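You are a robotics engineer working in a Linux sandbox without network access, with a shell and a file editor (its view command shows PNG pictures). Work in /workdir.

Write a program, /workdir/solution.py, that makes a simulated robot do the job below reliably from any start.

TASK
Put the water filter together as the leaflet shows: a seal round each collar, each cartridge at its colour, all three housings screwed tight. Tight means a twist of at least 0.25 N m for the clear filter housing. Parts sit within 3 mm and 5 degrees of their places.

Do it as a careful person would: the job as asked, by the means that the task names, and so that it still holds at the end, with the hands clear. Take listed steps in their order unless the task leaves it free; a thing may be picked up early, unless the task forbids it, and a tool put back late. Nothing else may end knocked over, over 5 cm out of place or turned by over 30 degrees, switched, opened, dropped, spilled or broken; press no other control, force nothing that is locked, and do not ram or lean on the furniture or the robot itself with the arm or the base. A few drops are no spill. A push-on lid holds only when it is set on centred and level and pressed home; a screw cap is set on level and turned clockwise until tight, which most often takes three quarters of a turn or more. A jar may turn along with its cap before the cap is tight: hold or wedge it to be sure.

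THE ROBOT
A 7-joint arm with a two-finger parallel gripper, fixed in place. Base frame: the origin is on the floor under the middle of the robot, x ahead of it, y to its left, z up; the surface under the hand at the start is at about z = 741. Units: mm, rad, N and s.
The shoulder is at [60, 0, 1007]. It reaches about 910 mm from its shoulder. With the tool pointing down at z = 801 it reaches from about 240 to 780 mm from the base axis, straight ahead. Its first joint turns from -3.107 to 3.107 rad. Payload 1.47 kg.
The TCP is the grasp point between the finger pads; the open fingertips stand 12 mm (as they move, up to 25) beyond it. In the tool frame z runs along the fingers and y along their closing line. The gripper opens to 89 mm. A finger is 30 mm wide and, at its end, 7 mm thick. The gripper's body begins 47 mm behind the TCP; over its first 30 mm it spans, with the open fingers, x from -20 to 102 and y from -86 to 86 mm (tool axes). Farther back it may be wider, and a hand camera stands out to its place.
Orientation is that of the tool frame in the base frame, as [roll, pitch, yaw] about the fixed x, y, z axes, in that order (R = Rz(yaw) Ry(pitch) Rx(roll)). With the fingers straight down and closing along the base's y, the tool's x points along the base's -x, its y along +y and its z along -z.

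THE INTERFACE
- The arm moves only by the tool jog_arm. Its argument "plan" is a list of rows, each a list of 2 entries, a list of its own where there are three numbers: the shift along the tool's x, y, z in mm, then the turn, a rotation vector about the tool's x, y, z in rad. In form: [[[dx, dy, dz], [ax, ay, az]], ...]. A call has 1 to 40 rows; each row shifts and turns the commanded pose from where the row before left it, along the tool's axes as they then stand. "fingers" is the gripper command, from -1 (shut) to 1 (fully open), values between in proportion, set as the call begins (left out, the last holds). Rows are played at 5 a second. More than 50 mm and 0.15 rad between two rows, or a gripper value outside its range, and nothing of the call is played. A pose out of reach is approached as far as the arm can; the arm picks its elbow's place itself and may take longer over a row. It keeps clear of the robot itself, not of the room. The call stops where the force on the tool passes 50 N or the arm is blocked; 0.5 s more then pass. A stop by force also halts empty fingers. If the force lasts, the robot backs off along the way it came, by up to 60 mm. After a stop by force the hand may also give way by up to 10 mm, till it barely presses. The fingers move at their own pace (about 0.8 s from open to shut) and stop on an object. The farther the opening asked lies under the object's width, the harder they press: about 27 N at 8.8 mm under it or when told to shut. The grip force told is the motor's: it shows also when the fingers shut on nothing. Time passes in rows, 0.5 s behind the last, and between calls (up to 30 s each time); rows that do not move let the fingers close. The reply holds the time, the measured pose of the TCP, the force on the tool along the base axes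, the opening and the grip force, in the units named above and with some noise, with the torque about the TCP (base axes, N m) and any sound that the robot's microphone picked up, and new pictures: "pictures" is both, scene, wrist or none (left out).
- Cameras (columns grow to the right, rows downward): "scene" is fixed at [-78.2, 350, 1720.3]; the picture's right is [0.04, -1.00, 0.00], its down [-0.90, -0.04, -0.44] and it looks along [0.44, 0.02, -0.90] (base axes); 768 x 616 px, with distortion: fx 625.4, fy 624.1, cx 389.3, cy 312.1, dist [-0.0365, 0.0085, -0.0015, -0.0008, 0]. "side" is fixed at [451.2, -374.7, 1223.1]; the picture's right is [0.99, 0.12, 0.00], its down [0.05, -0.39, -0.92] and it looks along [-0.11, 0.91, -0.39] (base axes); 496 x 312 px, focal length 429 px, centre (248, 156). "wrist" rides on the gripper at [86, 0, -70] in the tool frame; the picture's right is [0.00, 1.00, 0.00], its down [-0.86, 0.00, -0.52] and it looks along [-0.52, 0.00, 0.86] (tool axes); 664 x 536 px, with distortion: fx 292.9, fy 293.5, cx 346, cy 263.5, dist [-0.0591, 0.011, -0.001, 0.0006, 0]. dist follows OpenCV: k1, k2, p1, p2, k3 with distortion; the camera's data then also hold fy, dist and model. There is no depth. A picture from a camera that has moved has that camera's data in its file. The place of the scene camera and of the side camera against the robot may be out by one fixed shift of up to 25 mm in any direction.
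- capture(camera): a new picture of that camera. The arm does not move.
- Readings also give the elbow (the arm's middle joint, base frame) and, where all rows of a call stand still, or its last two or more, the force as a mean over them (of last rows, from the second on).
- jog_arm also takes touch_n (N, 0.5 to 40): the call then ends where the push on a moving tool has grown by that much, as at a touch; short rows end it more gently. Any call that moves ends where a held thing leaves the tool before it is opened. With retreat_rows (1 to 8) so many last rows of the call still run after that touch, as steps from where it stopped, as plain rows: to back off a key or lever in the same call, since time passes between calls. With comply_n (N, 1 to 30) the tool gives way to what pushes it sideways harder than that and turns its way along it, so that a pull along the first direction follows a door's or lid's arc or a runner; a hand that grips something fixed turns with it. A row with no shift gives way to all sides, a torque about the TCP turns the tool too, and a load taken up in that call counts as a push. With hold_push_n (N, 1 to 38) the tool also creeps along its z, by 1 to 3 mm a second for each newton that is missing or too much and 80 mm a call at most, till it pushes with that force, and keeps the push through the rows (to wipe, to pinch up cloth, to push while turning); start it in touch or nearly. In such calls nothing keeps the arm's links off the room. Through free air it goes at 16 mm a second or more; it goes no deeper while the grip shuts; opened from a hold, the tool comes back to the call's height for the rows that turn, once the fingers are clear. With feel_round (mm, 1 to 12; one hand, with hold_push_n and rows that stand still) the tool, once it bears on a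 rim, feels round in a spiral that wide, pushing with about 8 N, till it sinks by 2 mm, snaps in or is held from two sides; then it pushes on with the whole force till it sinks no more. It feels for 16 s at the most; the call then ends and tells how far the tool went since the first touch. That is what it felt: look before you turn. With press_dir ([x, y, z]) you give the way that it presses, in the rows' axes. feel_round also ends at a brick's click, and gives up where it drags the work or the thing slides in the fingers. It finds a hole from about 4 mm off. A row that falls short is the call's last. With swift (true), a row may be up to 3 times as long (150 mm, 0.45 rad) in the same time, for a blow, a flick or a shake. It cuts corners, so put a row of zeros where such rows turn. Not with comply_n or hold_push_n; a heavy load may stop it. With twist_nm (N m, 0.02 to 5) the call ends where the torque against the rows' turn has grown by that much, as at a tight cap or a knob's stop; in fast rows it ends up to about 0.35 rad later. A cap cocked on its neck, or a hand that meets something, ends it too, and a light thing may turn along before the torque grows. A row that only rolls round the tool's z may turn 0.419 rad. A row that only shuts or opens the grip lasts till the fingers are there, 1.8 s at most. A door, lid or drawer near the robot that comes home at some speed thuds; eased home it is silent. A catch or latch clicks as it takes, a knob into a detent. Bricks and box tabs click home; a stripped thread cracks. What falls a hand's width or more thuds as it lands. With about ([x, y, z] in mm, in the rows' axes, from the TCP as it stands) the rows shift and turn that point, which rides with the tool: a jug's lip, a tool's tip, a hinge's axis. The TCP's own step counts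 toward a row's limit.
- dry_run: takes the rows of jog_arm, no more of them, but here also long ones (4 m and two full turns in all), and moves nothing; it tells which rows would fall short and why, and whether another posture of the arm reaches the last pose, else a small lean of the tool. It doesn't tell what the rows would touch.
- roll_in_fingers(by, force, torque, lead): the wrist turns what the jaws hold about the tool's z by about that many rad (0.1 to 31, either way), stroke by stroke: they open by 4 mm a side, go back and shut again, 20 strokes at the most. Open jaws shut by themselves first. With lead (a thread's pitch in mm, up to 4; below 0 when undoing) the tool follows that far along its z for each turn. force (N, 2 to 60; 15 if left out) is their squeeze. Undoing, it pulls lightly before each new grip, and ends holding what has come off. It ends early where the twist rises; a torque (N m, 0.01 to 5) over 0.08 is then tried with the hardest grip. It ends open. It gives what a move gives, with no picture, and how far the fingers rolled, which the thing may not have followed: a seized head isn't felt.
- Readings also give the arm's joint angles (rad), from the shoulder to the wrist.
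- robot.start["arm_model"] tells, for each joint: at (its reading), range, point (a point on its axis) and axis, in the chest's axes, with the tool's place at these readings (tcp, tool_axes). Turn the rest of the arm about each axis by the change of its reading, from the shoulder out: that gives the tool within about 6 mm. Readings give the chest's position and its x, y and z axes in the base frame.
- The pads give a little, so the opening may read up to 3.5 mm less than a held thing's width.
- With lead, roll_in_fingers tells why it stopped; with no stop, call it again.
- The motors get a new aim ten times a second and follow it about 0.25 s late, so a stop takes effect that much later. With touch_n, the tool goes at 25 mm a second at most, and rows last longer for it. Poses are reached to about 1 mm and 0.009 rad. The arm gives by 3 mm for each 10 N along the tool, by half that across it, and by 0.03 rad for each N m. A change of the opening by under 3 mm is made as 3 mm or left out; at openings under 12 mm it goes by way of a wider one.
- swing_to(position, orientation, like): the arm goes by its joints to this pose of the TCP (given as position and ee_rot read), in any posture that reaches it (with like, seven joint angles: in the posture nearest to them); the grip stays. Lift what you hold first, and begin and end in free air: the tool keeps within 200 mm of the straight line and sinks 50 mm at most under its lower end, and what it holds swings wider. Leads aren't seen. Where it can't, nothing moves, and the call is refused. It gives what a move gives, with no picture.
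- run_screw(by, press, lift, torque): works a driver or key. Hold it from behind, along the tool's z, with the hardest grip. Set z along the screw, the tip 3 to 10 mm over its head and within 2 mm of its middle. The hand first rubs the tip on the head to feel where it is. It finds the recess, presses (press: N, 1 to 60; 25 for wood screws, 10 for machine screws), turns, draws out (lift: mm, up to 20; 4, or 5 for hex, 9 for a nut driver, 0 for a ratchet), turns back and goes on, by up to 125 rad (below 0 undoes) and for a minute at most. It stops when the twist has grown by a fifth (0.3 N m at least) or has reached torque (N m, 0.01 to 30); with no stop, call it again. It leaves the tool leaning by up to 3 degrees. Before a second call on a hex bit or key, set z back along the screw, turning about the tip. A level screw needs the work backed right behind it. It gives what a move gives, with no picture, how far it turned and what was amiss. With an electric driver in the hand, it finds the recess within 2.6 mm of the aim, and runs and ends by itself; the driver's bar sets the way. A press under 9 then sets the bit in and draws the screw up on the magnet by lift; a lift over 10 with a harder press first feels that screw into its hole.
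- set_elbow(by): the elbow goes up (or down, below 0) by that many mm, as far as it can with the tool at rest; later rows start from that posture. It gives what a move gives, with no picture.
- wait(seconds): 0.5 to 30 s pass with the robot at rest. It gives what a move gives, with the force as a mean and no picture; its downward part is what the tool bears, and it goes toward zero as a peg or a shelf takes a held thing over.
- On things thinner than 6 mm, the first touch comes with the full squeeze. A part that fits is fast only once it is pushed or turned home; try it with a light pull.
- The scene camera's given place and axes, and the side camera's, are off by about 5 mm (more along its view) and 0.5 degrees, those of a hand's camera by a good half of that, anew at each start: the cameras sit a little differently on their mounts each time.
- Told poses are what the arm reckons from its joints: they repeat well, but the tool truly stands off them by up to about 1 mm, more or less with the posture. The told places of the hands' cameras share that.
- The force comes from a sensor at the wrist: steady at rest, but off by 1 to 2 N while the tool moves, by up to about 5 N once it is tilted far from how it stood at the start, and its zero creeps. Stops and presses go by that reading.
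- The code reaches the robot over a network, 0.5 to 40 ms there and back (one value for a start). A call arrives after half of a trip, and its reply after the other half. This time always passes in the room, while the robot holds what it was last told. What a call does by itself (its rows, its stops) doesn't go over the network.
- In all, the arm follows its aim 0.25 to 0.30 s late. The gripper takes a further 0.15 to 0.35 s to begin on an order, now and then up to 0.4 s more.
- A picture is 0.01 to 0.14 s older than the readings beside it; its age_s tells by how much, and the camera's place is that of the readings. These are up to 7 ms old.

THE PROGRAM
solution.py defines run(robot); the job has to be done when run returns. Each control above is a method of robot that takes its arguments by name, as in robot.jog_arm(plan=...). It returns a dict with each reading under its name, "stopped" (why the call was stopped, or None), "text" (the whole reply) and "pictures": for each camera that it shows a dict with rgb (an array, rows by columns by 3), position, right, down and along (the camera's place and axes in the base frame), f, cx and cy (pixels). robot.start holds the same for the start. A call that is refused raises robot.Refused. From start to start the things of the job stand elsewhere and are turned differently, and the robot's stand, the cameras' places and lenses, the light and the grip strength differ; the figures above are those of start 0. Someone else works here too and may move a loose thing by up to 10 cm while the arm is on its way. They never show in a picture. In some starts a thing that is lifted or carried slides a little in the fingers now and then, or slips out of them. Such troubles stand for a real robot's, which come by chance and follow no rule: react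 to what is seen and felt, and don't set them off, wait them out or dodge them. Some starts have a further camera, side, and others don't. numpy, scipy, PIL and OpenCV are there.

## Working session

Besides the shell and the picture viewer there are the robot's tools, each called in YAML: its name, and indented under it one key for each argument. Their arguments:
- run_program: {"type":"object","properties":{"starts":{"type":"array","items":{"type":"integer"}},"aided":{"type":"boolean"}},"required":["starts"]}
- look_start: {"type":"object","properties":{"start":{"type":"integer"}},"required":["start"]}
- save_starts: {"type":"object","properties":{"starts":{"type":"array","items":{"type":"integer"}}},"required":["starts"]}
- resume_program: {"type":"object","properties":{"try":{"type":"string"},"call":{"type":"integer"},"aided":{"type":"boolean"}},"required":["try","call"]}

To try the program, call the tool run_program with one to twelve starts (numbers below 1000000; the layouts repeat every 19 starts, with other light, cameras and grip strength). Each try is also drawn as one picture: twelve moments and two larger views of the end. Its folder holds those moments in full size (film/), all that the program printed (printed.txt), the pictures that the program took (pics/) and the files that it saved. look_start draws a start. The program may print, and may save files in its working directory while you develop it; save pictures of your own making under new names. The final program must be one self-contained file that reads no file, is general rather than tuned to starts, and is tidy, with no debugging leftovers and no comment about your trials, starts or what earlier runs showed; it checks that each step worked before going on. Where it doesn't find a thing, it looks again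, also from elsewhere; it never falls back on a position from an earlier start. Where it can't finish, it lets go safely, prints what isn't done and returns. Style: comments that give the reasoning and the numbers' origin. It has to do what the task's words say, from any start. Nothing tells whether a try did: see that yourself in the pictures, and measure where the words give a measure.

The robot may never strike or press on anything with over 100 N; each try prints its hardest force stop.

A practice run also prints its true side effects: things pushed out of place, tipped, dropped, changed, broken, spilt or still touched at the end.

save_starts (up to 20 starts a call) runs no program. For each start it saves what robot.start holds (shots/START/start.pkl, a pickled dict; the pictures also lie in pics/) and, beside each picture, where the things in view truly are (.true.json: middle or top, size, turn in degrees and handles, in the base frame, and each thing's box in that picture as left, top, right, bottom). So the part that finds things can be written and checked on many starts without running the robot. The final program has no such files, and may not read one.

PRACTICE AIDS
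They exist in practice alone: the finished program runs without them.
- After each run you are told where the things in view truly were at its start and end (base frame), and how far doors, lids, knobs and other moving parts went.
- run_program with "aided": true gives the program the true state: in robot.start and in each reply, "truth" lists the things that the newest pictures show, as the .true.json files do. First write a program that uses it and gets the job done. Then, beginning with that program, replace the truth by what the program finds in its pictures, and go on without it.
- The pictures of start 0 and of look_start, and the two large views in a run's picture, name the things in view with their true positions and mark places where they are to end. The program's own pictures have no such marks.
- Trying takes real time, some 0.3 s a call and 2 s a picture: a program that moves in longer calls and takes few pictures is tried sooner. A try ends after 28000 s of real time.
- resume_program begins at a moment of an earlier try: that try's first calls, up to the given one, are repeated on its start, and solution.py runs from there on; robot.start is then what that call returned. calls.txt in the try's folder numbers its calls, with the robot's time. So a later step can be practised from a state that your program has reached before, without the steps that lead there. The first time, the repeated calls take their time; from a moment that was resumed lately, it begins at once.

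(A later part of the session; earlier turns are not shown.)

```bash
cd /workdir && cat src/d_parts.py
```

```text
# ---------------------------------------------------------------------------------------------
# Finding the parts: colour filters propose a pose, and the part's outline is fitted to the edges
# ---------------------------------------------------------------------------------------------
def prism_edges(part, eye, radius, low, high, sides=24, with_face=False):
    """Points and directions along the outline of a prism round the part's axis, seen from `eye`.

    With `with_face`, all the rim of an end that is turned to the eye counts as well.
    """
    a, b = across_axis(part.axis)
    angle = (turns(sides) + part.corner)[:, None]
    corners = radius * (np.cos(angle) * a + np.sin(angle) * b)
    edges = np.roll(corners, -1, axis=0) - corners
    eye = eye - part.centre
    facing = dot(eye - corners, corners + edges / 2) > 0
    points, directions = [], []
    for height, end_facing in [(low, eye @ part.axis < low), (high, eye @ part.axis > high)]:
        rim = (facing != end_facing) | (end_facing and with_face)
        for share in ([0.2, 0.4, 0.6, 0.8] if sides == 6 else [0.5]):
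            points += list(corners[rim] + share * edges[rim] + height * part.axis)
            directions += list(unit(edges[rim]))
    for corner, height in product(corners[facing != np.roll(facing, 1)], np.arange(low + 4, high - 2, 6)):
        points.append(corner + height * part.axis)
        directions.append(part.axis)
    return part.centre + np.reshape(points, (-1, 3)), np.reshape(directions, (-1, 3))


def circle(centre, axis, radius, count):
    a, b = across_axis(axis)
    angle = turns(count)[:, None]
    return centre + radius * (np.cos(angle) * a + np.sin(angle) * b), np.cos(angle) * b - np.sin(angle) * a


def behind_disc(points, eye, centre, axis, radius):
    """Whether a disc hides points from the eye."""
    share = ((centre - points) @ axis) / ((eye - points) @ axis + 1e-9)
    return (share > 0) & (share < 1) & (norm(points + share[:, None] * (eye - points) - centre) < radius)


def outline(view, part):
    """Points and directions along those lines of a part that the view should show."""
    half, eye = part.length / 2, view.p
    if part.kind == 'seal':
        points, directions = circle(part.centre, part.axis, SEAL_RADIUS, 48)
        hidden = np.any([behind_disc(points, eye, view.base.collar(index, COLLAR_TOP), UP, COLLAR_RADIUS + 1.5)
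                         for index in range(3)], axis=0)
    elif part.kind == 'deck':
        sides = [(x, y, 0, 1, 0, 0) for x in np.linspace(*DECK_ENDS, 20)[1:-1] for y in (-DECK_HALF_WIDTH, DECK_HALF_WIDTH)]
        ends = [(x, y, 0, 0, 1, 0) for x in DECK_ENDS for y in np.linspace(-45, 45, 14)]
        points, directions = np.reshape(sides + ends, (-1, 2, 3)).transpose(1, 0, 2) @ rotation(UP, part.corner).T
        points, hidden = points + part.centre, np.False_
    elif part.kind == 'housing':
        shoulder = half - CAP_HEIGHT    # it is rounded off over 4 mm
        points, directions = map(np.vstack, zip(prism_edges(part, eye, part.radius, -half, shoulder - 4),
                                                prism_edges(part, eye, CAP_RADIUS, shoulder, half, sides=6)))
        hidden = behind_disc(points, eye, part.centre + (shoulder - 1) * part.axis, part.axis, part.radius - 2)
    else:
        pieces = [prism_edges(part, eye, part.radius, -half, half, with_face=True)]
        pieces += [circle(end, part.axis, BORE_RADIUS, 14) for end in (part.top, part.foot)
                   if unit(eye - end) @ unit(end - part.centre) > 0.3]
        points, directions = map(np.vstack, zip(*pieces))
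        hidden = np.False_
    visible = view.shows(points) & ~hidden
    return points[visible], directions[visible]


def edge_strength(step, grey):
    """A step in colour, as a multiple of what grain gives at this brightness.

    A change of hue counts threefold, as that is most of what there is to see of a clear housing.
    """
    lighter = step.mean(axis=-1)
    return np.hypot(lighter, 3 * norm(step - lighter[..., None])) / (4 + 0.03 * grey)


def nearest_edges(view, part, window):
    """For points on the outline: their normals in the picture, how far along these an edge lies,
    and how clear that edge is.

    For a seal it is the crest of its red line, not an edge. The window is in pixels.
    """
    points, directions = outline(view, part)
    uv = view.project(points)
    along = unit(view.project(points + directions) - uv)
    normals = along[:, ::-1] * [1, -1]
    offsets = np.arange(-window - 0.5, window + 0.6, 0.25)

    def profile(image, shift):
        at = uv[:, None] + (offsets + shift)[..., None] * normals[:, None]
        return sum(sample(image, at + side * along[:, None]) for side in (-2, -1, 0, 1, 2)) / 5

    if part.kind == 'seal':
        cord = SEAL_CORD * view.focal[0] / norm(points - view.p)[:, None]
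        middle = np.mean([profile(view.redness, share * cord) for share in (-0.4, -0.2, 0, 0.2, 0.4)], axis=0)
        flanks = (profile(view.redness, 1.5 + 0.6 * cord) + profile(view.redness, -1.5 - 0.6 * cord)) / 2
        strength = (middle - flanks) / 0.12
    else:
        strength = edge_strength(profile(view.rgb, 1) - profile(view.rgb, -1), profile(view.grey, 0))
    crest = np.zeros_like(strength, dtype=bool)
    crest[:, 1:-1] = (strength[:, 1:-1] >= np.maximum(strength[:, 2:], strength[:, :-2])) & (strength[:, 1:-1] > 1)
    merit = crest * np.sqrt(abs(strength)) * np.exp(-(offsets / window) ** 2)
    best = merit.max(axis=1)
    return points, normals, np.where(best > 0, offsets[merit.argmax(axis=1)], np.inf), np.minimum(best, 3) ** 2 / 4


def fit(views, part, shifts, twists, pivot=None, windows=(6, 4, 3, 2)):
    """Move a part so that its outline lies on the edges in the views, and score the result.

    `shifts` and `twists` are the ways in which it may move, each as long as is likely.
    """
    shifts, twists = np.reshape(shifts, (-1, 3)), np.reshape(twists, (-1, 3))
    pivot = part.centre if pivot is None else pivot
    total = np.zeros(len(shifts) + len(twists))
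    for window in windows:
        rows, misses, trust = [], [], []
        for view in views:
            points, normals, miss, clearness = nearest_edges(view, part, window)
            found = np.isfinite(miss)
            points, normals = points[found], normals[found]
            motions = [*shifts, *(np.cross(twist, points - pivot) for twist in twists)]
            rows.append(np.column_stack([dot(view.project(points + motion / 100) - view.project(points), normals) * 100
                                         for motion in motions]))
            misses.append(miss[found])
            trust.append(clearness[found])
        rows, misses, trust = map(np.concatenate, (rows, misses, trust))
        change = np.zeros_like(total)
        for _ in range(5):
            weight = trust / (1 + ((misses - rows @ change) / (0.3 * window)) ** 2)
            change = np.linalg.solve(rows.T * weight @ rows + np.eye(len(total)), rows.T * weight @ misses - total)
        total += change
        R = rotation(change[len(shifts):] @ twists)
        part = part.moved(pivot - R @ pivot + change[:len(shifts)] @ shifts, R)
    return replace(part, score=support(views, part))


def support(views, part):
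    """The share of the outline that has an edge on it, in the view that bears it out least."""
    shares = []
    for view in views:
        near = max(1.0, view.focal[0] / norm(part.centre - view.p))   # a pixel, or a millimetre
        misses = nearest_edges(view, part, 2 * near)[2]
        shares.append(np.sum(abs(misses) <= near) / max(len(misses), 16))
    return min(shares)


def fit_resting(views, part, windows=(6, 4, 3, 2)):
    """Fit a part that rests on something. Its height and tilt are only told by two views."""
    a, b = across_axis(part.axis)
    shifts, twists = [[15, 0, 0], [0, 15, 0]], [0.3 * UP]
    if len(views) > 1 and (part.lying or part.kind == 'seal'):
        shifts.append(3 * UP)
        twists += [0.03 * a] if part.lying else [0.15 * a, 0.15 * b]
    part = fit(views, part, shifts, twists, windows=windows)
    if part.kind == 'housing':
        twists.append(0.3 * part.axis)
        part = max((fit(views, replace(part, corner=part.corner + turn), shifts, twists, windows=windows[-3:])
                    for turn in np.radians([0, 20, 40])), key=lambda fitted: fitted.score)
    return part


def cartridge_colour(views, part):
    """Which cartridge this is, by the colour of its upper face; None if it is none of them."""
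    if part.lying:
        face = part.centre + np.linspace(-45, 45, 12)[:, None] * part.axis + 10 * UP
    else:
        face = circle(part.top, part.axis, 14, 12)[0]
    red, green, blue = seen_at(views, 'rgb', face) / np.mean([view.bright for view in views])
    if blue < 0.42 * red and blue < 0.7 * green:    # the wooden rest has half as much blue as red
        return 'orange'
    if max(red, green, blue) < 0.42:
        return 'black'
    if min(red, green, blue) > 0.8 and abs(red - blue) < 0.15:
        return 'white'
    return None


def bore_contrast(views, part):
    """How much darker a standing cartridge's bore is than its face; a bare collar's well is not."""
    return min(seen_at([view], 'shade', circle(part.top, UP, 14, 12)[0])
               - seen_at([view], 'shade', circle(part.top, UP, 5, 12)[0]) for view in views)


def bar_kernel(step, angle, length, width):
    """A filter for a bar that is turned by an angle, against the band round it."""
    x, y, _ = np.moveaxis(plane_grid(np.zeros(3), np.ceil(0.7 * length / step) * step, step) @ rotation(UP, angle), 2, 0)
    distance = outside_by(abs(x) - length / 2, abs(y) - width / 2)
    inside, around = distance < -3, (distance > 3) & (distance < 12)
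    return inside / inside.sum() - around / around.sum()


def propose_seals(views, grid, step):
    kernel = ring_kernel(step, (17, 22, -0.5), (24.5, 29.5, 1), (32, 37, -0.5))
    for height in (0, REST_TOP, 25, DECK, COLLAR_TOP):
        plane = grid + UP * (height + SEAL_CORD / 2)
        for peak in peaks(filtered(views, 'redness', plane, kernel), 0.1, 5, 6):
            yield Part('seal', plane[peak], UP)


def propose_standing_cartridges(views, grid, step):
    """The dark bore in the top face."""
    kernel = ring_kernel(step, (0, 7, -1), (11, 17.5, 1))
    for height in STANDING_HEIGHTS:
        plane = grid + UP * (height + CARTRIDGE_LENGTH)
        for peak in peaks(filtered(views, 'shade', plane, kernel), 0.3, 14, 5):
            part = Part('white', plane[peak] - UP * CARTRIDGE_LENGTH / 2, UP)
            if cartridge_colour(views, part) and bore_contrast(views, part) > 0.55:
                yield part


def propose_lying_cartridges(views, grid, step, colour):
    channel, sign = {'white': ('shade', 1), 'black': ('shade', -1), 'orange': ('blueness', -1)}[colour]
    angles = turns(36)[:18]
    for height in (0, DECK + 10):
        plane = grid + UP * (height + CARTRIDGE_RADIUS)
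        responses = np.array([filtered(views, channel, plane,
                                       sign * bar_kernel(step, angle, CARTRIDGE_LENGTH, 2 * CARTRIDGE_RADIUS))
                              for angle in angles])
        for peak in peaks(responses.max(axis=0), 0.06, 8, 8):
            part = Part(colour, plane[peak], heading(angles[responses[:, peak[0], peak[1]].argmax()]))
            if cartridge_colour(views, part) == colour:
                yield part


def housing_tint(views, part):
    """How much bluer a lying housing's body is than the table beside it."""
    along, aside = combinations(np.linspace(-60, 35, 8), [-17, 0, 17, -40, 40])
    points = part.centre + along[:, None] * part.axis + aside[:, None] * across_axis(part.axis)[0]
    tint = np.mean([np.clip(sample(view.blueness, view.project(points)), -0.05, 0.25) for view in views], axis=0)
    return tint[abs(aside) < 30].mean() - tint[abs(aside) > 30].mean()


def propose_housings(views, grid, step):
    """The blue cap, and for a lying housing the direction in which its bluish body goes."""
    kernel = ring_kernel(step, (0, 10, 1), (26, 36, -1))
    to_cap = (HOUSING_LENGTH - CAP_HEIGHT) / 2
    plane = grid + UP * (HOUSING_LENGTH - CAP_HEIGHT / 2)
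    for peak in peaks(filtered(views, 'blueness', plane, ring_kernel(step, (0, 19, 1), (24, 34, -1))), 0.25, 4, 8):
        yield Part('housing', plane[peak] - UP * to_cap, UP)
    plane = grid + UP * HOUSING_RADIUS
    for peak in peaks(filtered(views, 'blueness', plane, kernel), 0.18, 6, 7):
        parts = [Part('housing', plane[peak] - axis * to_cap, axis) for axis in heading(turns(60))]
        part = max(parts, key=lambda part: housing_tint(views, part))
        if housing_tint(views, part) > 0.02:
            yield part


def spot_parts(views, middle, colours):
    """The parts on the table round a point of it. Cartridges of the colours given may also lie."""
    step = 2.5
    grid = plane_grid(middle, 400, step)
    found = []

    def consider(proposals, least=0.45):
        for part in sorted((fit_resting(views, part) for part in proposals), key=lambda part: -part.score):
            if part.score < least or views[0].base.distance(part.surface()).min() < -6:
                continue
            if part.kind in COLOURS:
                part.kind = cartridge_colour(views, part)
            taken = any(other.kind == part.kind and (part.kind in COLOURS or norm(other.centre - part.centre) < 25)
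                        for other in found)
            if part.kind and not taken:
                found.append(part)

    consider(propose_seals(views, grid, step))
    consider(propose_standing_cartridges(views, grid, step))
    consider(propose_housings(views, grid, step))
    for colour in colours:
        if not any(part.kind == colour for part in found):
            consider(propose_lying_cartridges(views, grid[::2, ::2], 2 * step, colour), least=0.66)
    return found


def spot_on_collar(views, seated):
    """A part that is at or somewhat above its seat, as it is seen; None if it is not there."""
    twists = {'seal': 0.2 * np.eye(3)[:2], 'housing': [0.3 * UP]}.get(seated.kind, 0.03 * np.eye(3)[:2])
    corners = np.radians([0, 20, 40]) if seated.kind == 'housing' else [0]
    part = max((fit(views, replace(seated, centre=seated.centre + rise * UP, corner=corner), 5 * np.eye(3), twists)
                for rise, corner in product([0, 8, 20], corners)), key=lambda fitted: fitted.score)
    if part.kind == 'housing' and seen_at(views, 'blueness', circle(part.top, UP, 10, 8)[0]) < 0.3:
        return None
    if part.kind in COLOURS and (bore_contrast(views, part) < 0.55 or cartridge_colour(views, part) != part.kind):
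        return None
    return part if part.score > 0.35 else None


def base_in_place(view, base, fitted):
    """Whether a view past a held part shows a bare spigot, or a part on a collar, where it was."""
    if any(spigot_pixel(view, base.collar(index, SPIGOT_TOP), 2.5) is not None
           for index, colour in enumerate(COLOURS) if (index, colour) not in fitted):
        return True
    for part in fitted.values():
        seen = fit([view], part, np.eye(3), [], windows=(4, 3))
        if seen.score > 0.45 and norm(seen.centre - part.centre) < 4:
            return True
    return False


def spot_moved_base(views, base):
    """Where the filter base stands if its deck is no longer where it was; None if it still is."""
    def fit_deck(centre, angle):
        return fit(views, Part('deck', centre, UP, angle), 15 * np.eye(3)[:2], [0.1 * UP], windows=(10, 6, 4, 3, 2))

    deck = fit_deck(base.collar(1, DECK), base.angle)
    if deck.score < 0.45:
        grid = plane_grid(base.collar(1, DECK), 330, 5)
        for angle in base.angle + np.radians(np.arange(-88, 89, 8)):
            response = filtered(views, 'shade', grid, bar_kernel(5, angle, np.ptp(DECK_ENDS), 2 * DECK_HALF_WIDTH))
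            others = [fit_deck(grid[peak] - heading(angle) * np.mean(DECK_ENDS), angle) for peak in peaks(response, 0, 2, 4)]
            deck = max([deck, *others], key=lambda fitted: fitted.score)
    moved = Base(deck.centre - UP * DECK, deck.corner)
    shift = max(norm(moved.collar(index) - base.collar(index)) for index in range(3))
    stayed = support(views, Part('deck', base.collar(1, DECK), UP, base.angle))
    return moved if shift > 3 and deck.score > max(0.45, stayed + 0.15) else None


def spot_in_hand(view, part, p, R):
    """The held part as it is seen, given where the grasp put it and the tool's pose.

    Its weight may have slid it straight down. Between flat fingers it can also shift and swing in
    their plane, but one picture tells that less well, so it has to be clearly the better fit.
    """
    def best_fit(asides, swings, shifts, twists):
        guesses = [part.moved(-p, np.eye(3)).moved(p - slide * UP + aside * R[:, 0], rotation(R[:, 1], swing))
                   for slide, aside, swing in product(range(0, 16 if part.kind not in COLOURS else 36, 5), asides, swings)]
        return max((fit([view], guess, shifts, twists, pivot=p, windows=(10, 6, 4, 3)) for guess in guesses),
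                   key=lambda fitted: fitted.score - norm((fitted.foot - part.foot) * [0.01, 0.01, 0.002]))

    slid = best_fit([0], [0], np.diag([0.2, 0.2, 4]), [])
    shifts = [3 * R[:, 0], R[:, 1], 4 * R[:, 2]]
    if part.kind == 'seal':     # it is pinched in one place only, and can go much farther
        swung = best_fit([0, -6, 6, -12, 12], [0, -0.25, 0.25], shifts, 0.2 * R.T[:2])
    else:
        swung = best_fit([0], [0, -0.08, 0.08], shifts, 0.06 * R[:, 1])
    if swung.score > max(0.6, slid.score + 0.15):
        return swung
    return replace(part, centre=level(part.centre) + UP * slid.centre[2]) if slid.score > 0.5 else part


class Clutter:
    """A map of where the table is bare. What is neither bare nor a known part may be anything."""

    STEP, HALF = 3.0, 750.0
    HEIGHT = 85.0           # taken for all such things: that of a dish with a lid

    def __init__(self, centre):
        self.grid = plane_grid(centre, self.HALF, self.STEP)
        self.busy = np.ones(self.grid.shape[:2], dtype=bool)
        self.room = np.zeros(self.busy.shape, dtype=np.float32)

    def update(self, views, parts):
        """Bare table shows no edges. What a part hides stays on the map as it was."""
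        seen, edges = np.zeros((2, *self.busy.shape), dtype=bool)
        for view in views:
            hidden = np.zeros_like(view.grey)
            for part in parts:
                if view.shows(part.surface(), -30).any():
                    cv2.fillConvexPoly(hidden, cv2.convexHull(view.project(part.surface()).astype(np.int32)), 1)
            uv = view.project(self.grid)
            shown = view.shows(self.grid) & (sample(cv2.dilate(hidden, np.ones((11, 11))), uv) == 0)
            colour = cv2.GaussianBlur(sample(view.rgb, uv), (0, 0), 0.8)
            strength = np.hypot(*[edge_strength(2 * step, colour.mean(axis=2)) for step in np.gradient(colour, axis=(0, 1))])
            seen |= shown
            edges |= shown & (strength > 1.1)
        self.busy[seen] = edges[seen]
        self.clear(*parts)

    def clear(self, *parts):
        """Where a cartridge or housing rests, nothing else can be."""
        for part in parts:
            if part.kind != 'seal' and part.foot[2] < self.grid[0, 0, 2] + part.radius + 5:
                self.busy[part.distance(self.grid + UP * part.radius) < 22] = False
        self.room = cv2.distanceTransform((~self.busy).astype(np.uint8), cv2.DIST_L2, 3) * self.STEP

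    def room_at(self, points):
        return sample(self.room, (points[..., :2] - self.grid[0, 0, :2]) / self.STEP)

    def distance(self, points):
        """Never under 2 mm: the planner shuns such places, but goes there if it has to."""
        return np.maximum(2, outside_by(self.room_at(points), points[..., 2] - self.grid[0, 0, 2] - self.HEIGHT))
```

```bash
cd /workdir && cat src/c_view.py && sed -n 1,290p src/e_job.py
```

```text
# ---------------------------------------------------------------------------------------------
# Pictures
# ---------------------------------------------------------------------------------------------
def sample(image, uv):
    """The image's values at any array of pixel positions."""
    flat = uv.reshape(-1, 2).astype(np.float32)
    rows = np.resize(flat, (len(flat) // 1000 + 1, 1000, 2))    # remap wants a picture-like map
    values = cv2.remap(image, rows, None, cv2.INTER_LINEAR, borderMode=cv2.BORDER_REPLICATE)
    return values.reshape(-1, *image.shape[2:])[:len(flat)].reshape(*uv.shape[:-1], *image.shape[2:])


def plane_grid(centre, half, step):
    """A square of points on the level plane through a centre."""
    x, y = np.meshgrid(*[np.arange(-half, half + step / 2, step)] * 2)
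    return centre + np.dstack([x, y, np.zeros_like(x)])


class View:
    """A picture of the hand camera with its geometry."""

    def __init__(self, picture, mount, white, base=None, holding=False):
        self.rgb = cv2.GaussianBlur((picture['rgb'] / white).astype(np.float32), (0, 0), 0.6)
        red, green, blue = np.moveaxis(self.rgb, 2, 0)
        self.grey = self.rgb.mean(axis=2)
        self.bright = np.percentile(self.grey[:len(self.grey) // 2], 80)    # about that of the table
        # These three hardly change with the light. The added grey keeps the grain of dark places down.
        self.shade = np.log(self.grey + 10)
        self.blueness = (blue - red) / (self.grey + 30)
        self.redness = (red - 2 * green + blue) / (self.grey + 30)     # about nil for wood
        self.told_p = np.array(picture['position'], dtype=float)
        self.told_R = np.column_stack([picture['right'], picture['down'], picture['along']])
        self.focal = np.array([picture['f'], picture.get('fy', picture['f'])])
        self.middle = np.array([picture['cx'], picture['cy']])
        self.dist = np.array(picture.get('dist', np.zeros(5)), dtype=float)
        # The open fingers reach up to 0.16 focal lengths under the picture's centre, the gripper's
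        # body to 0.66. A held part is seen between the fingers.
        self.last_row = self.middle[1] + (0.66 if holding else 0.16) * self.focal[1]
        self.base = base
        self.set_mount(mount)

    def set_mount(self, mount):
        """Correct the told place by how the camera truly sits: shift and turn in its own axes."""
        self.p = self.told_p + self.told_R @ mount[:3]
        self.R = self.told_R @ rotation(mount[3:])

    def project(self, points):
        local = (points - self.p) @ self.R
        depth = np.maximum(local[..., 2], 1.0)
        x, y = local[..., 0] / depth, local[..., 1] / depth
        k1, k2, p1, p2, k3 = self.dist
        r2 = np.minimum(x * x + y * y, 4.0)
        radial = 1 + r2 * (k1 + r2 * (k2 + r2 * k3))
        return np.stack([x * radial + 2 * p1 * x * y + p2 * (r2 + 2 * x * x),
                         y * radial + 2 * p2 * x * y + p1 * (r2 + 2 * y * y)], axis=-1) * self.focal + self.middle

    def rays(self, uv):
        flat = cv2.undistortPoints(((uv - self.middle) / self.focal).reshape(-1, 1, 2), np.eye(3), self.dist)
        return unit(np.column_stack([flat[:, 0], np.ones(len(flat))]) @ self.R.T).reshape(*uv.shape[:-1], 3)

    def on_level(self, uv, z):
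        """Where the pixels' rays meet the level plane at height z."""
        rays = self.rays(uv)
        return self.p + rays * (z - self.p[2]) / np.minimum(rays[..., 2:], -0.05)

    def shows(self, points, border=4):
        """Whether points lie in the part of the picture that the hand leaves free."""
        u, v = np.moveaxis(self.project(points), -1, 0)
        return (u > border) & (u < self.grey.shape[1] - border) & (v > border) & (v < self.last_row - border)


# ---------------------------------------------------------------------------------------------
# Finding the filter base, and calibrating the camera on it
# ---------------------------------------------------------------------------------------------
def ring_kernel(step, *bands):
    """A filter made of rings (inner radius, outer radius, weight), each averaged over its area."""
    half = np.ceil(max(outer for _, outer, _ in bands) / step) * step
    radius = norm(plane_grid(np.zeros(3), half, step))
    masks = [((radius >= inner) & (radius < outer), weight) for inner, outer, weight in bands]
    return sum(mask * weight / mask.sum() for mask, weight in masks)


def peaks(response, least, count, apart):
    """The highest local maxima of a map that are over `least`, as index pairs."""
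    tops = (response > least) & (response >= cv2.dilate(response, np.ones((2 * apart + 1,) * 2)))
    return sorted(map(tuple, np.argwhere(tops)), key=lambda peak: -response[peak])[:count]


def filtered(views, channel, grid, kernel):
    """A filter's response on a level plane: the least of the views, so only what is at that height counts."""
    return np.min([cv2.filter2D(sample(getattr(view, channel), view.project(grid)), -1, kernel) * view.shows(grid)
                   for view in views], axis=0)


def seen_at(views, channel, points):
    """The median of a channel over some points."""
    return np.median(np.concatenate([sample(getattr(view, channel), view.project(points)) for view in views]), axis=0)


def spot_base(views, middle):
    """The filter base by its three collars: grey wells in a white deck, evenly spaced on a line."""
    grid = plane_grid(middle + UP * (DECK + COLLAR_TOP) / 2, 400, 2)
    response = filtered(views, 'shade', grid, ring_kernel(2, (9, 19, -1), (27, 36, 1)))
    wells = [(grid[peak], response[peak]) for peak in peaks(response, 0.12, 30, 8)]
    rows = [(min(a[1], b[1], c[1]), Base(level(b[0]) + UP * middle[2], bearing(c[0] - a[0])))
            for a, b, c in product(wells, repeat=3)
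            if abs(norm(c[0] - a[0]) - 2 * COLLAR_PITCH) < 12 and norm(a[0] + c[0] - 2 * b[0]) < 10]

    def deck_shade(base, stretch):
        x, y = combinations(stretch, [-40, -25, -10, 42])
        return seen_at(views, 'shade', base.centre + np.column_stack([x, y, np.full_like(x, DECK)]) @ base.axes.T)

    if not rows:
        raise Trouble('the filter base is not in view')
    # Each row is there both ways round. Only at the tap's end does the deck go on beyond 140 mm.
    return max(rows, key=lambda row: row[0] + 2 * deck_shade(row[1], [-120, -42, 42, 120])
               + deck_shade(row[1], [146, 151, 156]))[1]


def white_of(views, base):
    """The camera's colour cast, from the white deck."""
    x, y = combinations([-122, -42, 42, 125], [-15, 0, 15, 40])
    colour = seen_at(views, 'rgb', base.centre + np.column_stack([x, y, np.full_like(x, DECK)]) @ base.axes.T)
    return colour / colour.mean()


def spigot_pixel(view, guess, reach):
    """The middle of a spigot's dark bore (3.75 mm radius, in a bright rim to 5.5 mm), or None."""
    if not view.shows(guess, 8):
        return None
    grid = plane_grid(guess, reach + 6, 0.25)
    patch = sample(view.grey, view.project(grid))
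    response = cv2.filter2D(patch, -1, ring_kernel(0.25, (0, 3.3, -1), (4.2, 5.5, 1)))
    response[norm(grid - guess) > reach] = 0
    peak = np.unravel_index(response.argmax(), response.shape)
    if response[peak] < 0.25 * np.percentile(patch, 95):
        return None
    weight = np.maximum(response - 0.8 * response[peak], 0) * (norm(grid - grid[peak]) < 3)
    return view.project(np.tensordot(weight, grid, 2) / weight.sum())


def calibrate(views, base, mount, reach, table_z=None):
    """Fit the camera's mount and the base's pose to the spigots in views from all round.

    Each spigot is looked for within `reach` of where it should be.
    """
    seen = [(view, index, spigot_pixel(view, base.collar(index, SPIGOT_TOP), reach))
            for view in views for index in range(3)]
    seen = [sighting for sighting in seen if sighting[2] is not None]
    if len(seen) < 5:
        raise Trouble('the spigots of the filter base are not to be seen')

    def misfit(x):
        for view in views:
            view.set_mount(x[4:])
        errors = [view.project(Base(x[:3], x[3]).collar(index, SPIGOT_TOP)) - uv for view, index, uv in seen]
        # A bore is found to half a pixel; the mount is told to about 3 mm and 0.3 degrees.
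        height = 0 if table_z is None else (x[2] - table_z) / 0.2
        return np.r_[np.ravel(errors) / 0.5, height, x[4:7] / 3, x[7:] / np.radians(0.3)]

    x = least_squares(misfit, np.r_[base.centre, base.angle, mount], loss='soft_l1', x_scale='jac').x
    if np.median(abs(misfit(x)[:-7])) > 2:
        raise Trouble('the spigots do not fit the filter base')
    return Base(x[:3], x[3]), x[4:]


def spot_leaflet(views, table_z):
    """The leaflet, as the leaning plane in which the print seen in several views lies; or None."""
    sift, points = cv2.SIFT_create(), [np.zeros((0, 3))]
    features = [(view, *sift.detectAndCompute(np.clip(view.grey, 0, 255).astype(np.uint8), None)) for view in views]
    for index, (view_a, keys_a, codes_a) in enumerate(features):
        for view_b, keys_b, codes_b in features[:index]:
            matches = cv2.BFMatcher(crossCheck=True).match(codes_a, codes_b)
            a = view_a.rays(np.array([keys_a[match.queryIdx].pt for match in matches]))
            b = view_b.rays(np.array([keys_b[match.trainIdx].pt for match in matches]))
            normal, between = np.cross(a, b), view_b.p - view_a.p
            depth = dot(np.cross(between, b), normal) / np.maximum(dot(normal, normal), 1e-9)
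            good = (abs(unit(normal) @ between) < 3) & (norm(normal) > 0.15) & (depth > 100) & (depth < 800)
            points.append((view_a.p + a * depth[:, None])[good])
    points = np.vstack(points) - UP * table_z
    points = points[(points[:, 2] > 20) & (points[:, 2] < LEAFLET_TOP)]
    if len(points) < 15:
        return None
    # Slid down the slope to the table, the leaflet's points all come to lie on its front edge.
    angles = turns(180)
    fronts = heading(angles) @ points.T - points[:, 2] * np.tan(LEAFLET_LEAN)
    votes = np.array([(abs(front[:, None] - front) < 6).sum(axis=1) for front in fronts])
    best, seed = np.unravel_index(votes.argmax(), votes.shape)
    on_sheet = points[abs(fronts[best] - fronts[best, seed]) < 6]
    if len(on_sheet) < 15 or np.ptp(on_sheet[:, 2]) < 80:
        return None
    sideways = heading(angles[best] + np.pi / 2)
    foot = fronts[best][abs(fronts[best] - fronts[best, seed]) < 6].mean() * heading(angles[best]) + UP * table_z
    # Its middle is where there is a long edge half its width to either side.
    middles = np.mean(np.percentile(on_sheet @ sideways, [2, 98])) + np.arange(-65, 66)
    slope = np.arange(20, 180, 4)[:, None] * (UP + np.tan(LEAFLET_LEAN) * heading(angles[best]))
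    merit = np.zeros(len(middles))
    for view, side in product(views, [-0.5, 0.5]):
        edges = foot + (middles + side * LEAFLET_WIDTH)[:, None, None] * sideways + slope
        step = sample(view.rgb, view.project(edges + 2 * sideways)) - sample(view.rgb, view.project(edges - 2 * sideways))
        merit += np.sum(np.sqrt(norm(step)) * view.shows(edges), axis=1)
    return Leaflet(foot + middles[merit.argmax()] * sideways, angles[best])


# ---------------------------------------------------------------------------------------------
# The job
# ---------------------------------------------------------------------------------------------
TIGHT = 0.42    # N m at the wrist: the 0.25 asked for, and a margin for the sensor and for friction
# The TCP over a housing's mouth when the fingers have its hexagon, their tips just off its shoulder.
CAP_GRIP = HOUSING_LENGTH - CAP_HEIGHT + finger_reach(CAP_FLATS) + 1
CAP_OPENING = 54.0  # clears the hexagon's corners (39.5 mm) by 7 mm a side


class Job:
    def __init__(self, robot):
        self.robot = robot
        self.arm = Arm(robot)
        self.mount = np.zeros(6)
        self.white = np.ones(3)
        self.table = Table(TABLE_GUESS)
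        self.base = self.leaflet = self.clutter = None
        self.doubted = None     # the base's pose, if this step has already stopped once to check it
        self.views = []         # the last two pictures of the table
        self.loose = []         # parts seen lying about
        self.fitted = {}        # (collar, kind): the part seen there
        self.tight = set()      # collars whose housing was felt to be tight
        self.on_table = []      # points known to be on the table, as things were seen resting there
        self.tried = []         # where the parts were that the hand has gone for
        self.bad_grasps = []    # poses that did not work, so that the next try is another

    def things(self, *without):
        known = [self.table, self.base, self.leaflet, self.clutter, *self.loose, *self.fitted.values()]
        return [thing for thing in known if thing is not None and thing not in without]

    # Looking ----------------------------------------------------------------------------------
    def picture(self):
        picture = self.robot.capture(camera='wrist')['pictures']['wrist']
        return View(picture, self.mount, self.white, self.base, holding=self.arm.held is not None)

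    def view_of(self, target, distance, aside=0.0, spin=0.0, floor=200.0):
        """Picture a point from about straight above, or from `aside` rad to the left of that.

        With no spin, the picture's top is away from the robot. The TCP stays `floor` over the table.
        """
        arm = self.arm
        if arm.opening < FULL_OPENING - 3:
            arm.set_opening(FULL_OPENING)
        out = arm.outward(target)
        lean, turn, farther = combinations(np.radians(np.arange(-50, 41, 10)), np.radians([0, -25, 25, -50, 50]),
                                           [0, 50, 100, 160])
        # The middle of the picture's free part lies 15 degrees off the tool's z, seen from the
        # camera's place in the tool frame.
        sight = np.array([-np.sin(np.radians(15)), 0, np.cos(np.radians(15))])
        R = (rotation(np.cross(out, UP), lean) @ rotation(out, -aside)
             @ pointing_down(bearing(out) + spin + turn) @ shortest_turn(sight, UP))
        p = target - R @ np.array([85.0, 0.0, -70.0]) - (distance + farther)[:, None] * (R @ sight)
        cost = 2 * lean ** 2 + 2 * abs(turn) + farther / 100
        cost[p[:, 2] < self.table.z + floor] = np.inf
        if arm.go_best([(p, R)], cost, FULL_OPENING, self.things()) is None:
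            raise Trouble('the camera cannot be brought to where it should look')
        return self.picture()

    def stereo(self, target, distance=400.0, floor=200.0):
        """Two pictures of a place, 25 degrees apart, the nearer one first."""
        side = np.sign(np.cross(self.arm.outward(target), self.arm.p - target)[2]) or 1
        return [self.view_of(target, distance, aside, floor=floor) for aside in (0.22 * side, -0.22 * side)]

    def rise(self):
        """Take the hand up to where nothing on the table reaches, and put the elbow up."""
        arm = self.arm
        out = arm.outward(arm.p)
        radius, turn = combinations([400, 460, 520], turns(12))
        p = level(arm.kinematics.shoulder) + radius[:, None] * out + UP * (self.table.z + LEAFLET_TOP + 110)
        R = pointing_down(bearing(out) + turn)
        arm.go_best([(p, R)], 0.3 * abs(wrap(turn)) + radius / 200, arm.opening, self.things())
        arm.raise_elbow()

    def find_base(self):
        """Find the filter base and the leaflet, and calibrate the camera."""
        self.rise()
        self.base, self.mount = None, np.zeros(6)
        # The scene camera is set up to watch the work, so the search begins where it points.
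        scene = self.robot.start['pictures']['scene']
        p, along = np.array(scene['position']), np.array(scene['along'])
        first = p + along * (TABLE_GUESS - p[2]) / along[2]
        shoulder = level(self.arm.kinematics.shoulder) + UP * TABLE_GUESS
        for turn, radius in product([0, 0.5, -0.5, 1.0, -1.0, 1.5, -1.5], [600, 450]):
            target = shoulder + radius * heading(bearing(first - shoulder) + turn)
            try:
                views = self.stereo(target, 460, floor=LEAFLET_TOP + 70)
                base, _ = calibrate(views, spot_base(views, target), self.mount, 9)
                break
            except Trouble as trouble:
                print(f'Looking elsewhere: {trouble}.')
        else:
            raise Trouble('the filter base was not found')
        self.base, self.table, self.white = base, Table(base.centre[2]), white_of(views, base)
        for turn in (0, 1.2, -1.2):
            behind = base.centre + 130 * heading(bearing(self.arm.outward(base.centre)) + turn) + 60 * UP
            views += self.stereo(behind, 420, floor=LEAFLET_TOP + 70)
            self.leaflet = spot_leaflet(views, self.table.z)
            if self.leaflet:
                break
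        # Turning the camera about the vertical tells an error of its mount from one of the base's place.
        for spin, distance, aside in [(1.5, 300, 0.0), (0.7, 200, 0.3), (-0.7, 200, -0.3), (-1.5, 300, 0.0), (-2.5, 220, 0.0)]:
            views.append(self.view_of(base.collar(1, SPIGOT_TOP), distance, aside, spin, floor=165))
        self.base, self.mount = calibrate(views, base, self.mount, 10)
        # Pictures from above tell the height only to about 3 mm; a touch on the deck tells it to 1 mm.
        table_z = self.straddle(self.base.centre, self.base.angle + np.pi / 2, 66) - DECK
        self.arm.move(self.arm.aim[0] + 50 * UP, step=10)
        if abs(table_z - self.base.centre[2]) > 7:
            raise Trouble('the deck is not felt where it is seen')
        self.base, self.mount = calibrate(views, self.base, self.mount, 3, table_z)
        self.table, self.clutter = Table(self.base.centre[2]), Clutter(self.base.centre)
        self.on_table += [self.base.centre + self.base.axes @ [x, y, 0]
                          for x, y in product(DECK_ENDS, [-DECK_HALF_WIDTH, DECK_HALF_WIDTH])]

    def straddle(self, middle, angle, opening, *without):
        """Set the fingertips down on the deck, to either side of a collar at this bearing.

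        Returns the height at which they touched something.
        """
        arm = self.arm
        p, R = middle + UP * (DECK + finger_reach(opening)), pointing_down(angle + np.pi / 2 + turns(2))
        stations = [(np.tile(p + height * UP, (2, 1)), R) for height in (50, 6)]
        if arm.go_best(stations, np.zeros(2), opening, self.things(*without)) is None:
            raise Trouble('the collar is out of reach')
        arm.set_opening(opening)
        arm.trim(np.zeros(3), p + 28 * UP)
        if not (arm.feel(arm.aim[0] - 22 * UP, step=2) or arm.feel(arm.aim[0] - 14 * UP, force=2, step=1)):
            raise Trouble('the fingers did not meet the deck')
        return arm.p[2] - finger_reach(arm.opening)

    def follow_base(self, views):
        """Take note if the filter base has been moved, with all that is on it. Returns whether it has."""
        moved = spot_moved_base(views, self.base)
        if moved:
            print('The filter base has been moved.')
            self.base = moved
            self.fitted = {place: moved.seated(*place) for place in self.fitted}
            for view in views:
                view.base = moved
        return moved is not None

    def is_fitted(self, part):
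        collar, offset = self.base.nearest_collar(part.centre)
        return (collar, part.kind) in self.fitted and norm(offset) < 5 and part.tilt < np.radians(12)

    def look_at(self, place, wanted=None):
        """Bring the loose parts and the map up to date round a place. Returns the parts seen."""
        middle = level(place) + UP * self.table.z
        views = self.views = self.stereo(middle + 40 * UP)
        found = [part for part in spot_parts(views, middle, [wanted] * (wanted in COLOURS)) if not self.is_fitted(part)]

        def outdated(old):
            return (all(view.shows(old.surface(), 30).all() for view in views) and norm(old.centre - middle) < 220
                    or any(new.kind == old.kind and (new.kind in COLOURS or norm(new.centre - old.centre) < 50)
                           for new in found))

        self.loose = found + [old for old in self.loose if not outdated(old)]
        self.on_table += [part.centre for part in found if part.score > 0.6]
        self.clutter.update(views, [*self.loose, *self.fitted.values()])
        return found

    def places_to_look(self):
        """Places that between them show the table round the base, the nearer ones first."""
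        along, across, _ = self.base.axes.T
        if across @ self.arm.outward(self.base.centre) < 0:
            along, across = -along, -across
        return [self.base.centre + a * along + b * across for a, b in
                [(-270, 80), (-230, -130), (230, -150), (270, 40), (0, -180), (0, 80), (-460, -30), (450, -70)]]

    def survey(self):
        """Look round until all nine parts have been seen, so that the hand can keep off them."""
        for place in self.places_to_look():
            with suppress(Trouble):
                self.look_at(place)
            if len(self.loose) >= 9:
                return

    def find(self, kind, near):
        """A loose part of this kind, just seen.

        One that lies on the base is taken first, then one that slipped, then the nearest to a point.
        """
        def remoteness(part):
            on_base = self.base.distance(level(part.centre) + UP * self.table.z) < 10
            tries = sum(norm(part.centre - centre) < 10 for centre in self.tried)
            return norm(level(part.centre - near)) + 300 * part.lying + 60 * tries - 2000 * on_base - 900 * (part is lost)

        lost, self.arm.lost = self.arm.lost, None
        known = sorted([lost] * (lost is not None) + self.loose, key=remoteness)
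        for place in [part.centre for part in known if part.kind == kind] + self.places_to_look():
            with suppress(Trouble):
                for _ in range(2):
                    found = [part for part in self.look_at(place, kind) if part.kind == kind]
                    if not found:
                        break
                    part = min(found, key=remoteness)
                    if norm(level(part.centre - place)) < 110:
                        self.tried.append(part.centre)
                        return part
                    place = part.centre     # it is near the pictures' edge: look straight at it
        raise Trouble(f'no loose {name_of(kind)} is to be seen')

    def inspect(self, collar, kind):
        """Look whether a part is on its collar. Returns it as seen, seated or not, or None."""
        views = self.stereo(self.base.seated(collar, kind).top, 260, floor=170)
        if self.follow_base(views):
            views = self.stereo(self.base.seated(collar, kind).top, 260, floor=170)
        seated = self.base.seated(collar, kind)
        part = spot_on_collar(views, seated)
        # A seal caught on the rim leans by 16 degrees or more, and a cartridge on the rim stands
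        # 15 mm high. A housing counts as set on from the collar's top downwards.
        rise = COLLAR_TOP - THREAD_END + 5 if kind == 'housing' else 6
        self.fitted.pop((collar, kind), None)
        if (part and part.tilt < np.radians(8) and part.centre[2] - seated.centre[2] < rise
                and norm(level(part.centre - seated.centre)) < (7 if kind == 'housing' else 3.5)):
            self.fitted[collar, kind] = part
            self.loose = [other for other in self.loose if not self.is_fitted(other)]
        return part

    # Taking hold ------------------------------------------------------------------------------
    def approach(self, part, p, R, cost, opening, back, lift):
        """Choose one of the grasps (p, R), stop `back` mm short of it, and look at the part once more.

        Returns the part and the grasp as that look corrects them, or None if no grasp can be had.
        """
        arm = self.arm
        for bad_p, bad_R in self.bad_grasps:
            cost = cost + 4 * np.exp(-norm(p - bad_p) / 25 - norm(R[:, :, 0] - bad_R[:, 0]))
        stations = [(p - back * R[:, :, 2], R), (p, R), (p + lift * UP, R)]
        way = arm.go_best(stations, cost, opening, self.things(part), passed=[part])
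        if way is None:
            return None
        view = self.picture()
        seen = fit_resting([view], part, windows=(8, 6, 4, 3))
        if seen.score < 0.45 or norm(seen.centre - part.centre) > 7:
            raise Trouble(f'the {part.name} is not where it was seen')
        seen = fit_resting([*self.views, view], seen, windows=(3, 3, 2))
        turn = shortest_turn(part.axis, seen.axis) if part.lying else np.eye(3)
        if part.kind == 'housing' and not part.lying:
            turn = rotation(UP, wrap(seen.corner - part.corner, np.pi / 3))
        grasp = seen.centre + turn @ (p[way] - part.centre), turn @ R[way]
        self.bad_grasps.append(grasp)
        arm.set_opening(opening)
        arm.move(grasp[0] - back * grasp[1][:, 2], grasp[1])
        return seen, *grasp

    def lift(self, part, seen, width, tolerance=5.5):
        self.arm.take(seen, width, tolerance)
        self.bad_grasps.clear()
        self.loose.remove(part)
        self.clutter.clear(seen)
        self.arm.move(self.arm.aim[0] + 25 * UP, step=8)

    def grasp(self, part, p, R, cost, opening, width, back, lift):
        """Take a cartridge or housing by one of the grasps and lift it. Returns False if none can be had."""
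        chosen = self.approach(part, p, R, cost, opening, back, lift)
        if chosen is None:
            return False
        seen, p, _ = chosen
        if self.arm.feel(p, step=5) and norm(self.arm.p - p) > 4:
            raise Trouble(f'the hand met something on its way to the {part.name}')
        self.arm.trim(np.zeros(3), level(p) + UP * self.arm.p[2])
        self.lift(part, seen, width)
        return True

    def pick_seal(self, seal):
        """Pinch the seal's cord, one finger inside the ring and one outside: so it stays round."""
        arm, opening = self.arm, 18.0
        angle, side = combinations(turns(48), [-1, 1])
        R = pointing_down(angle)
        spoke = side[:, None] * R[:, :, 1]
        spoke = unit(spoke - seal.axis * (spoke @ seal.axis)[:, None])
        # The flat inner finger meets the ring with its edges, 20 mm from the centre, and the outer
        # one at 29 mm. So the TCP belongs at 24.5 mm, and the opening will read about 8.5 mm.
        tips = seal.centre + 24.5 * spoke
        # Where a seal lies aslant, the tips must get under its cord along all their width.
        slope = abs(R[:, :, 0] @ seal.axis)
        floor = self.table.z + DECK * (seal.centre[2] > self.table.z + DECK - 3)
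        tips[:, 2] = np.maximum(tips[:, 2] - 15 * slope - 3, floor + 1)
        chosen = self.approach(seal, tips + UP * finger_reach(opening), R, 12 * slope + 8 * spoke[:, 2], opening, 65, 50)
        if chosen is None:
            raise Trouble('the seal is out of reach')
        seen, p, _ = chosen
        over = level(p) + UP * (seen.surface()[:, 2].max() + 5 + finger_reach(opening))
        if arm.feel(over, step=5):
            raise Trouble('the hand met something on its way to the seal')
        arm.trim(np.zeros(3), over)
        # The cord is only 4 mm thick, so feel for what it lies on and pinch just above that.
        if arm.feel(arm.aim[0] + p - over - 4 * UP, force=2, step=1):
            arm.move(arm.aim[0] + 0.6 * UP)
        # A lean of under 6 degrees is within what the pictures tell.
```

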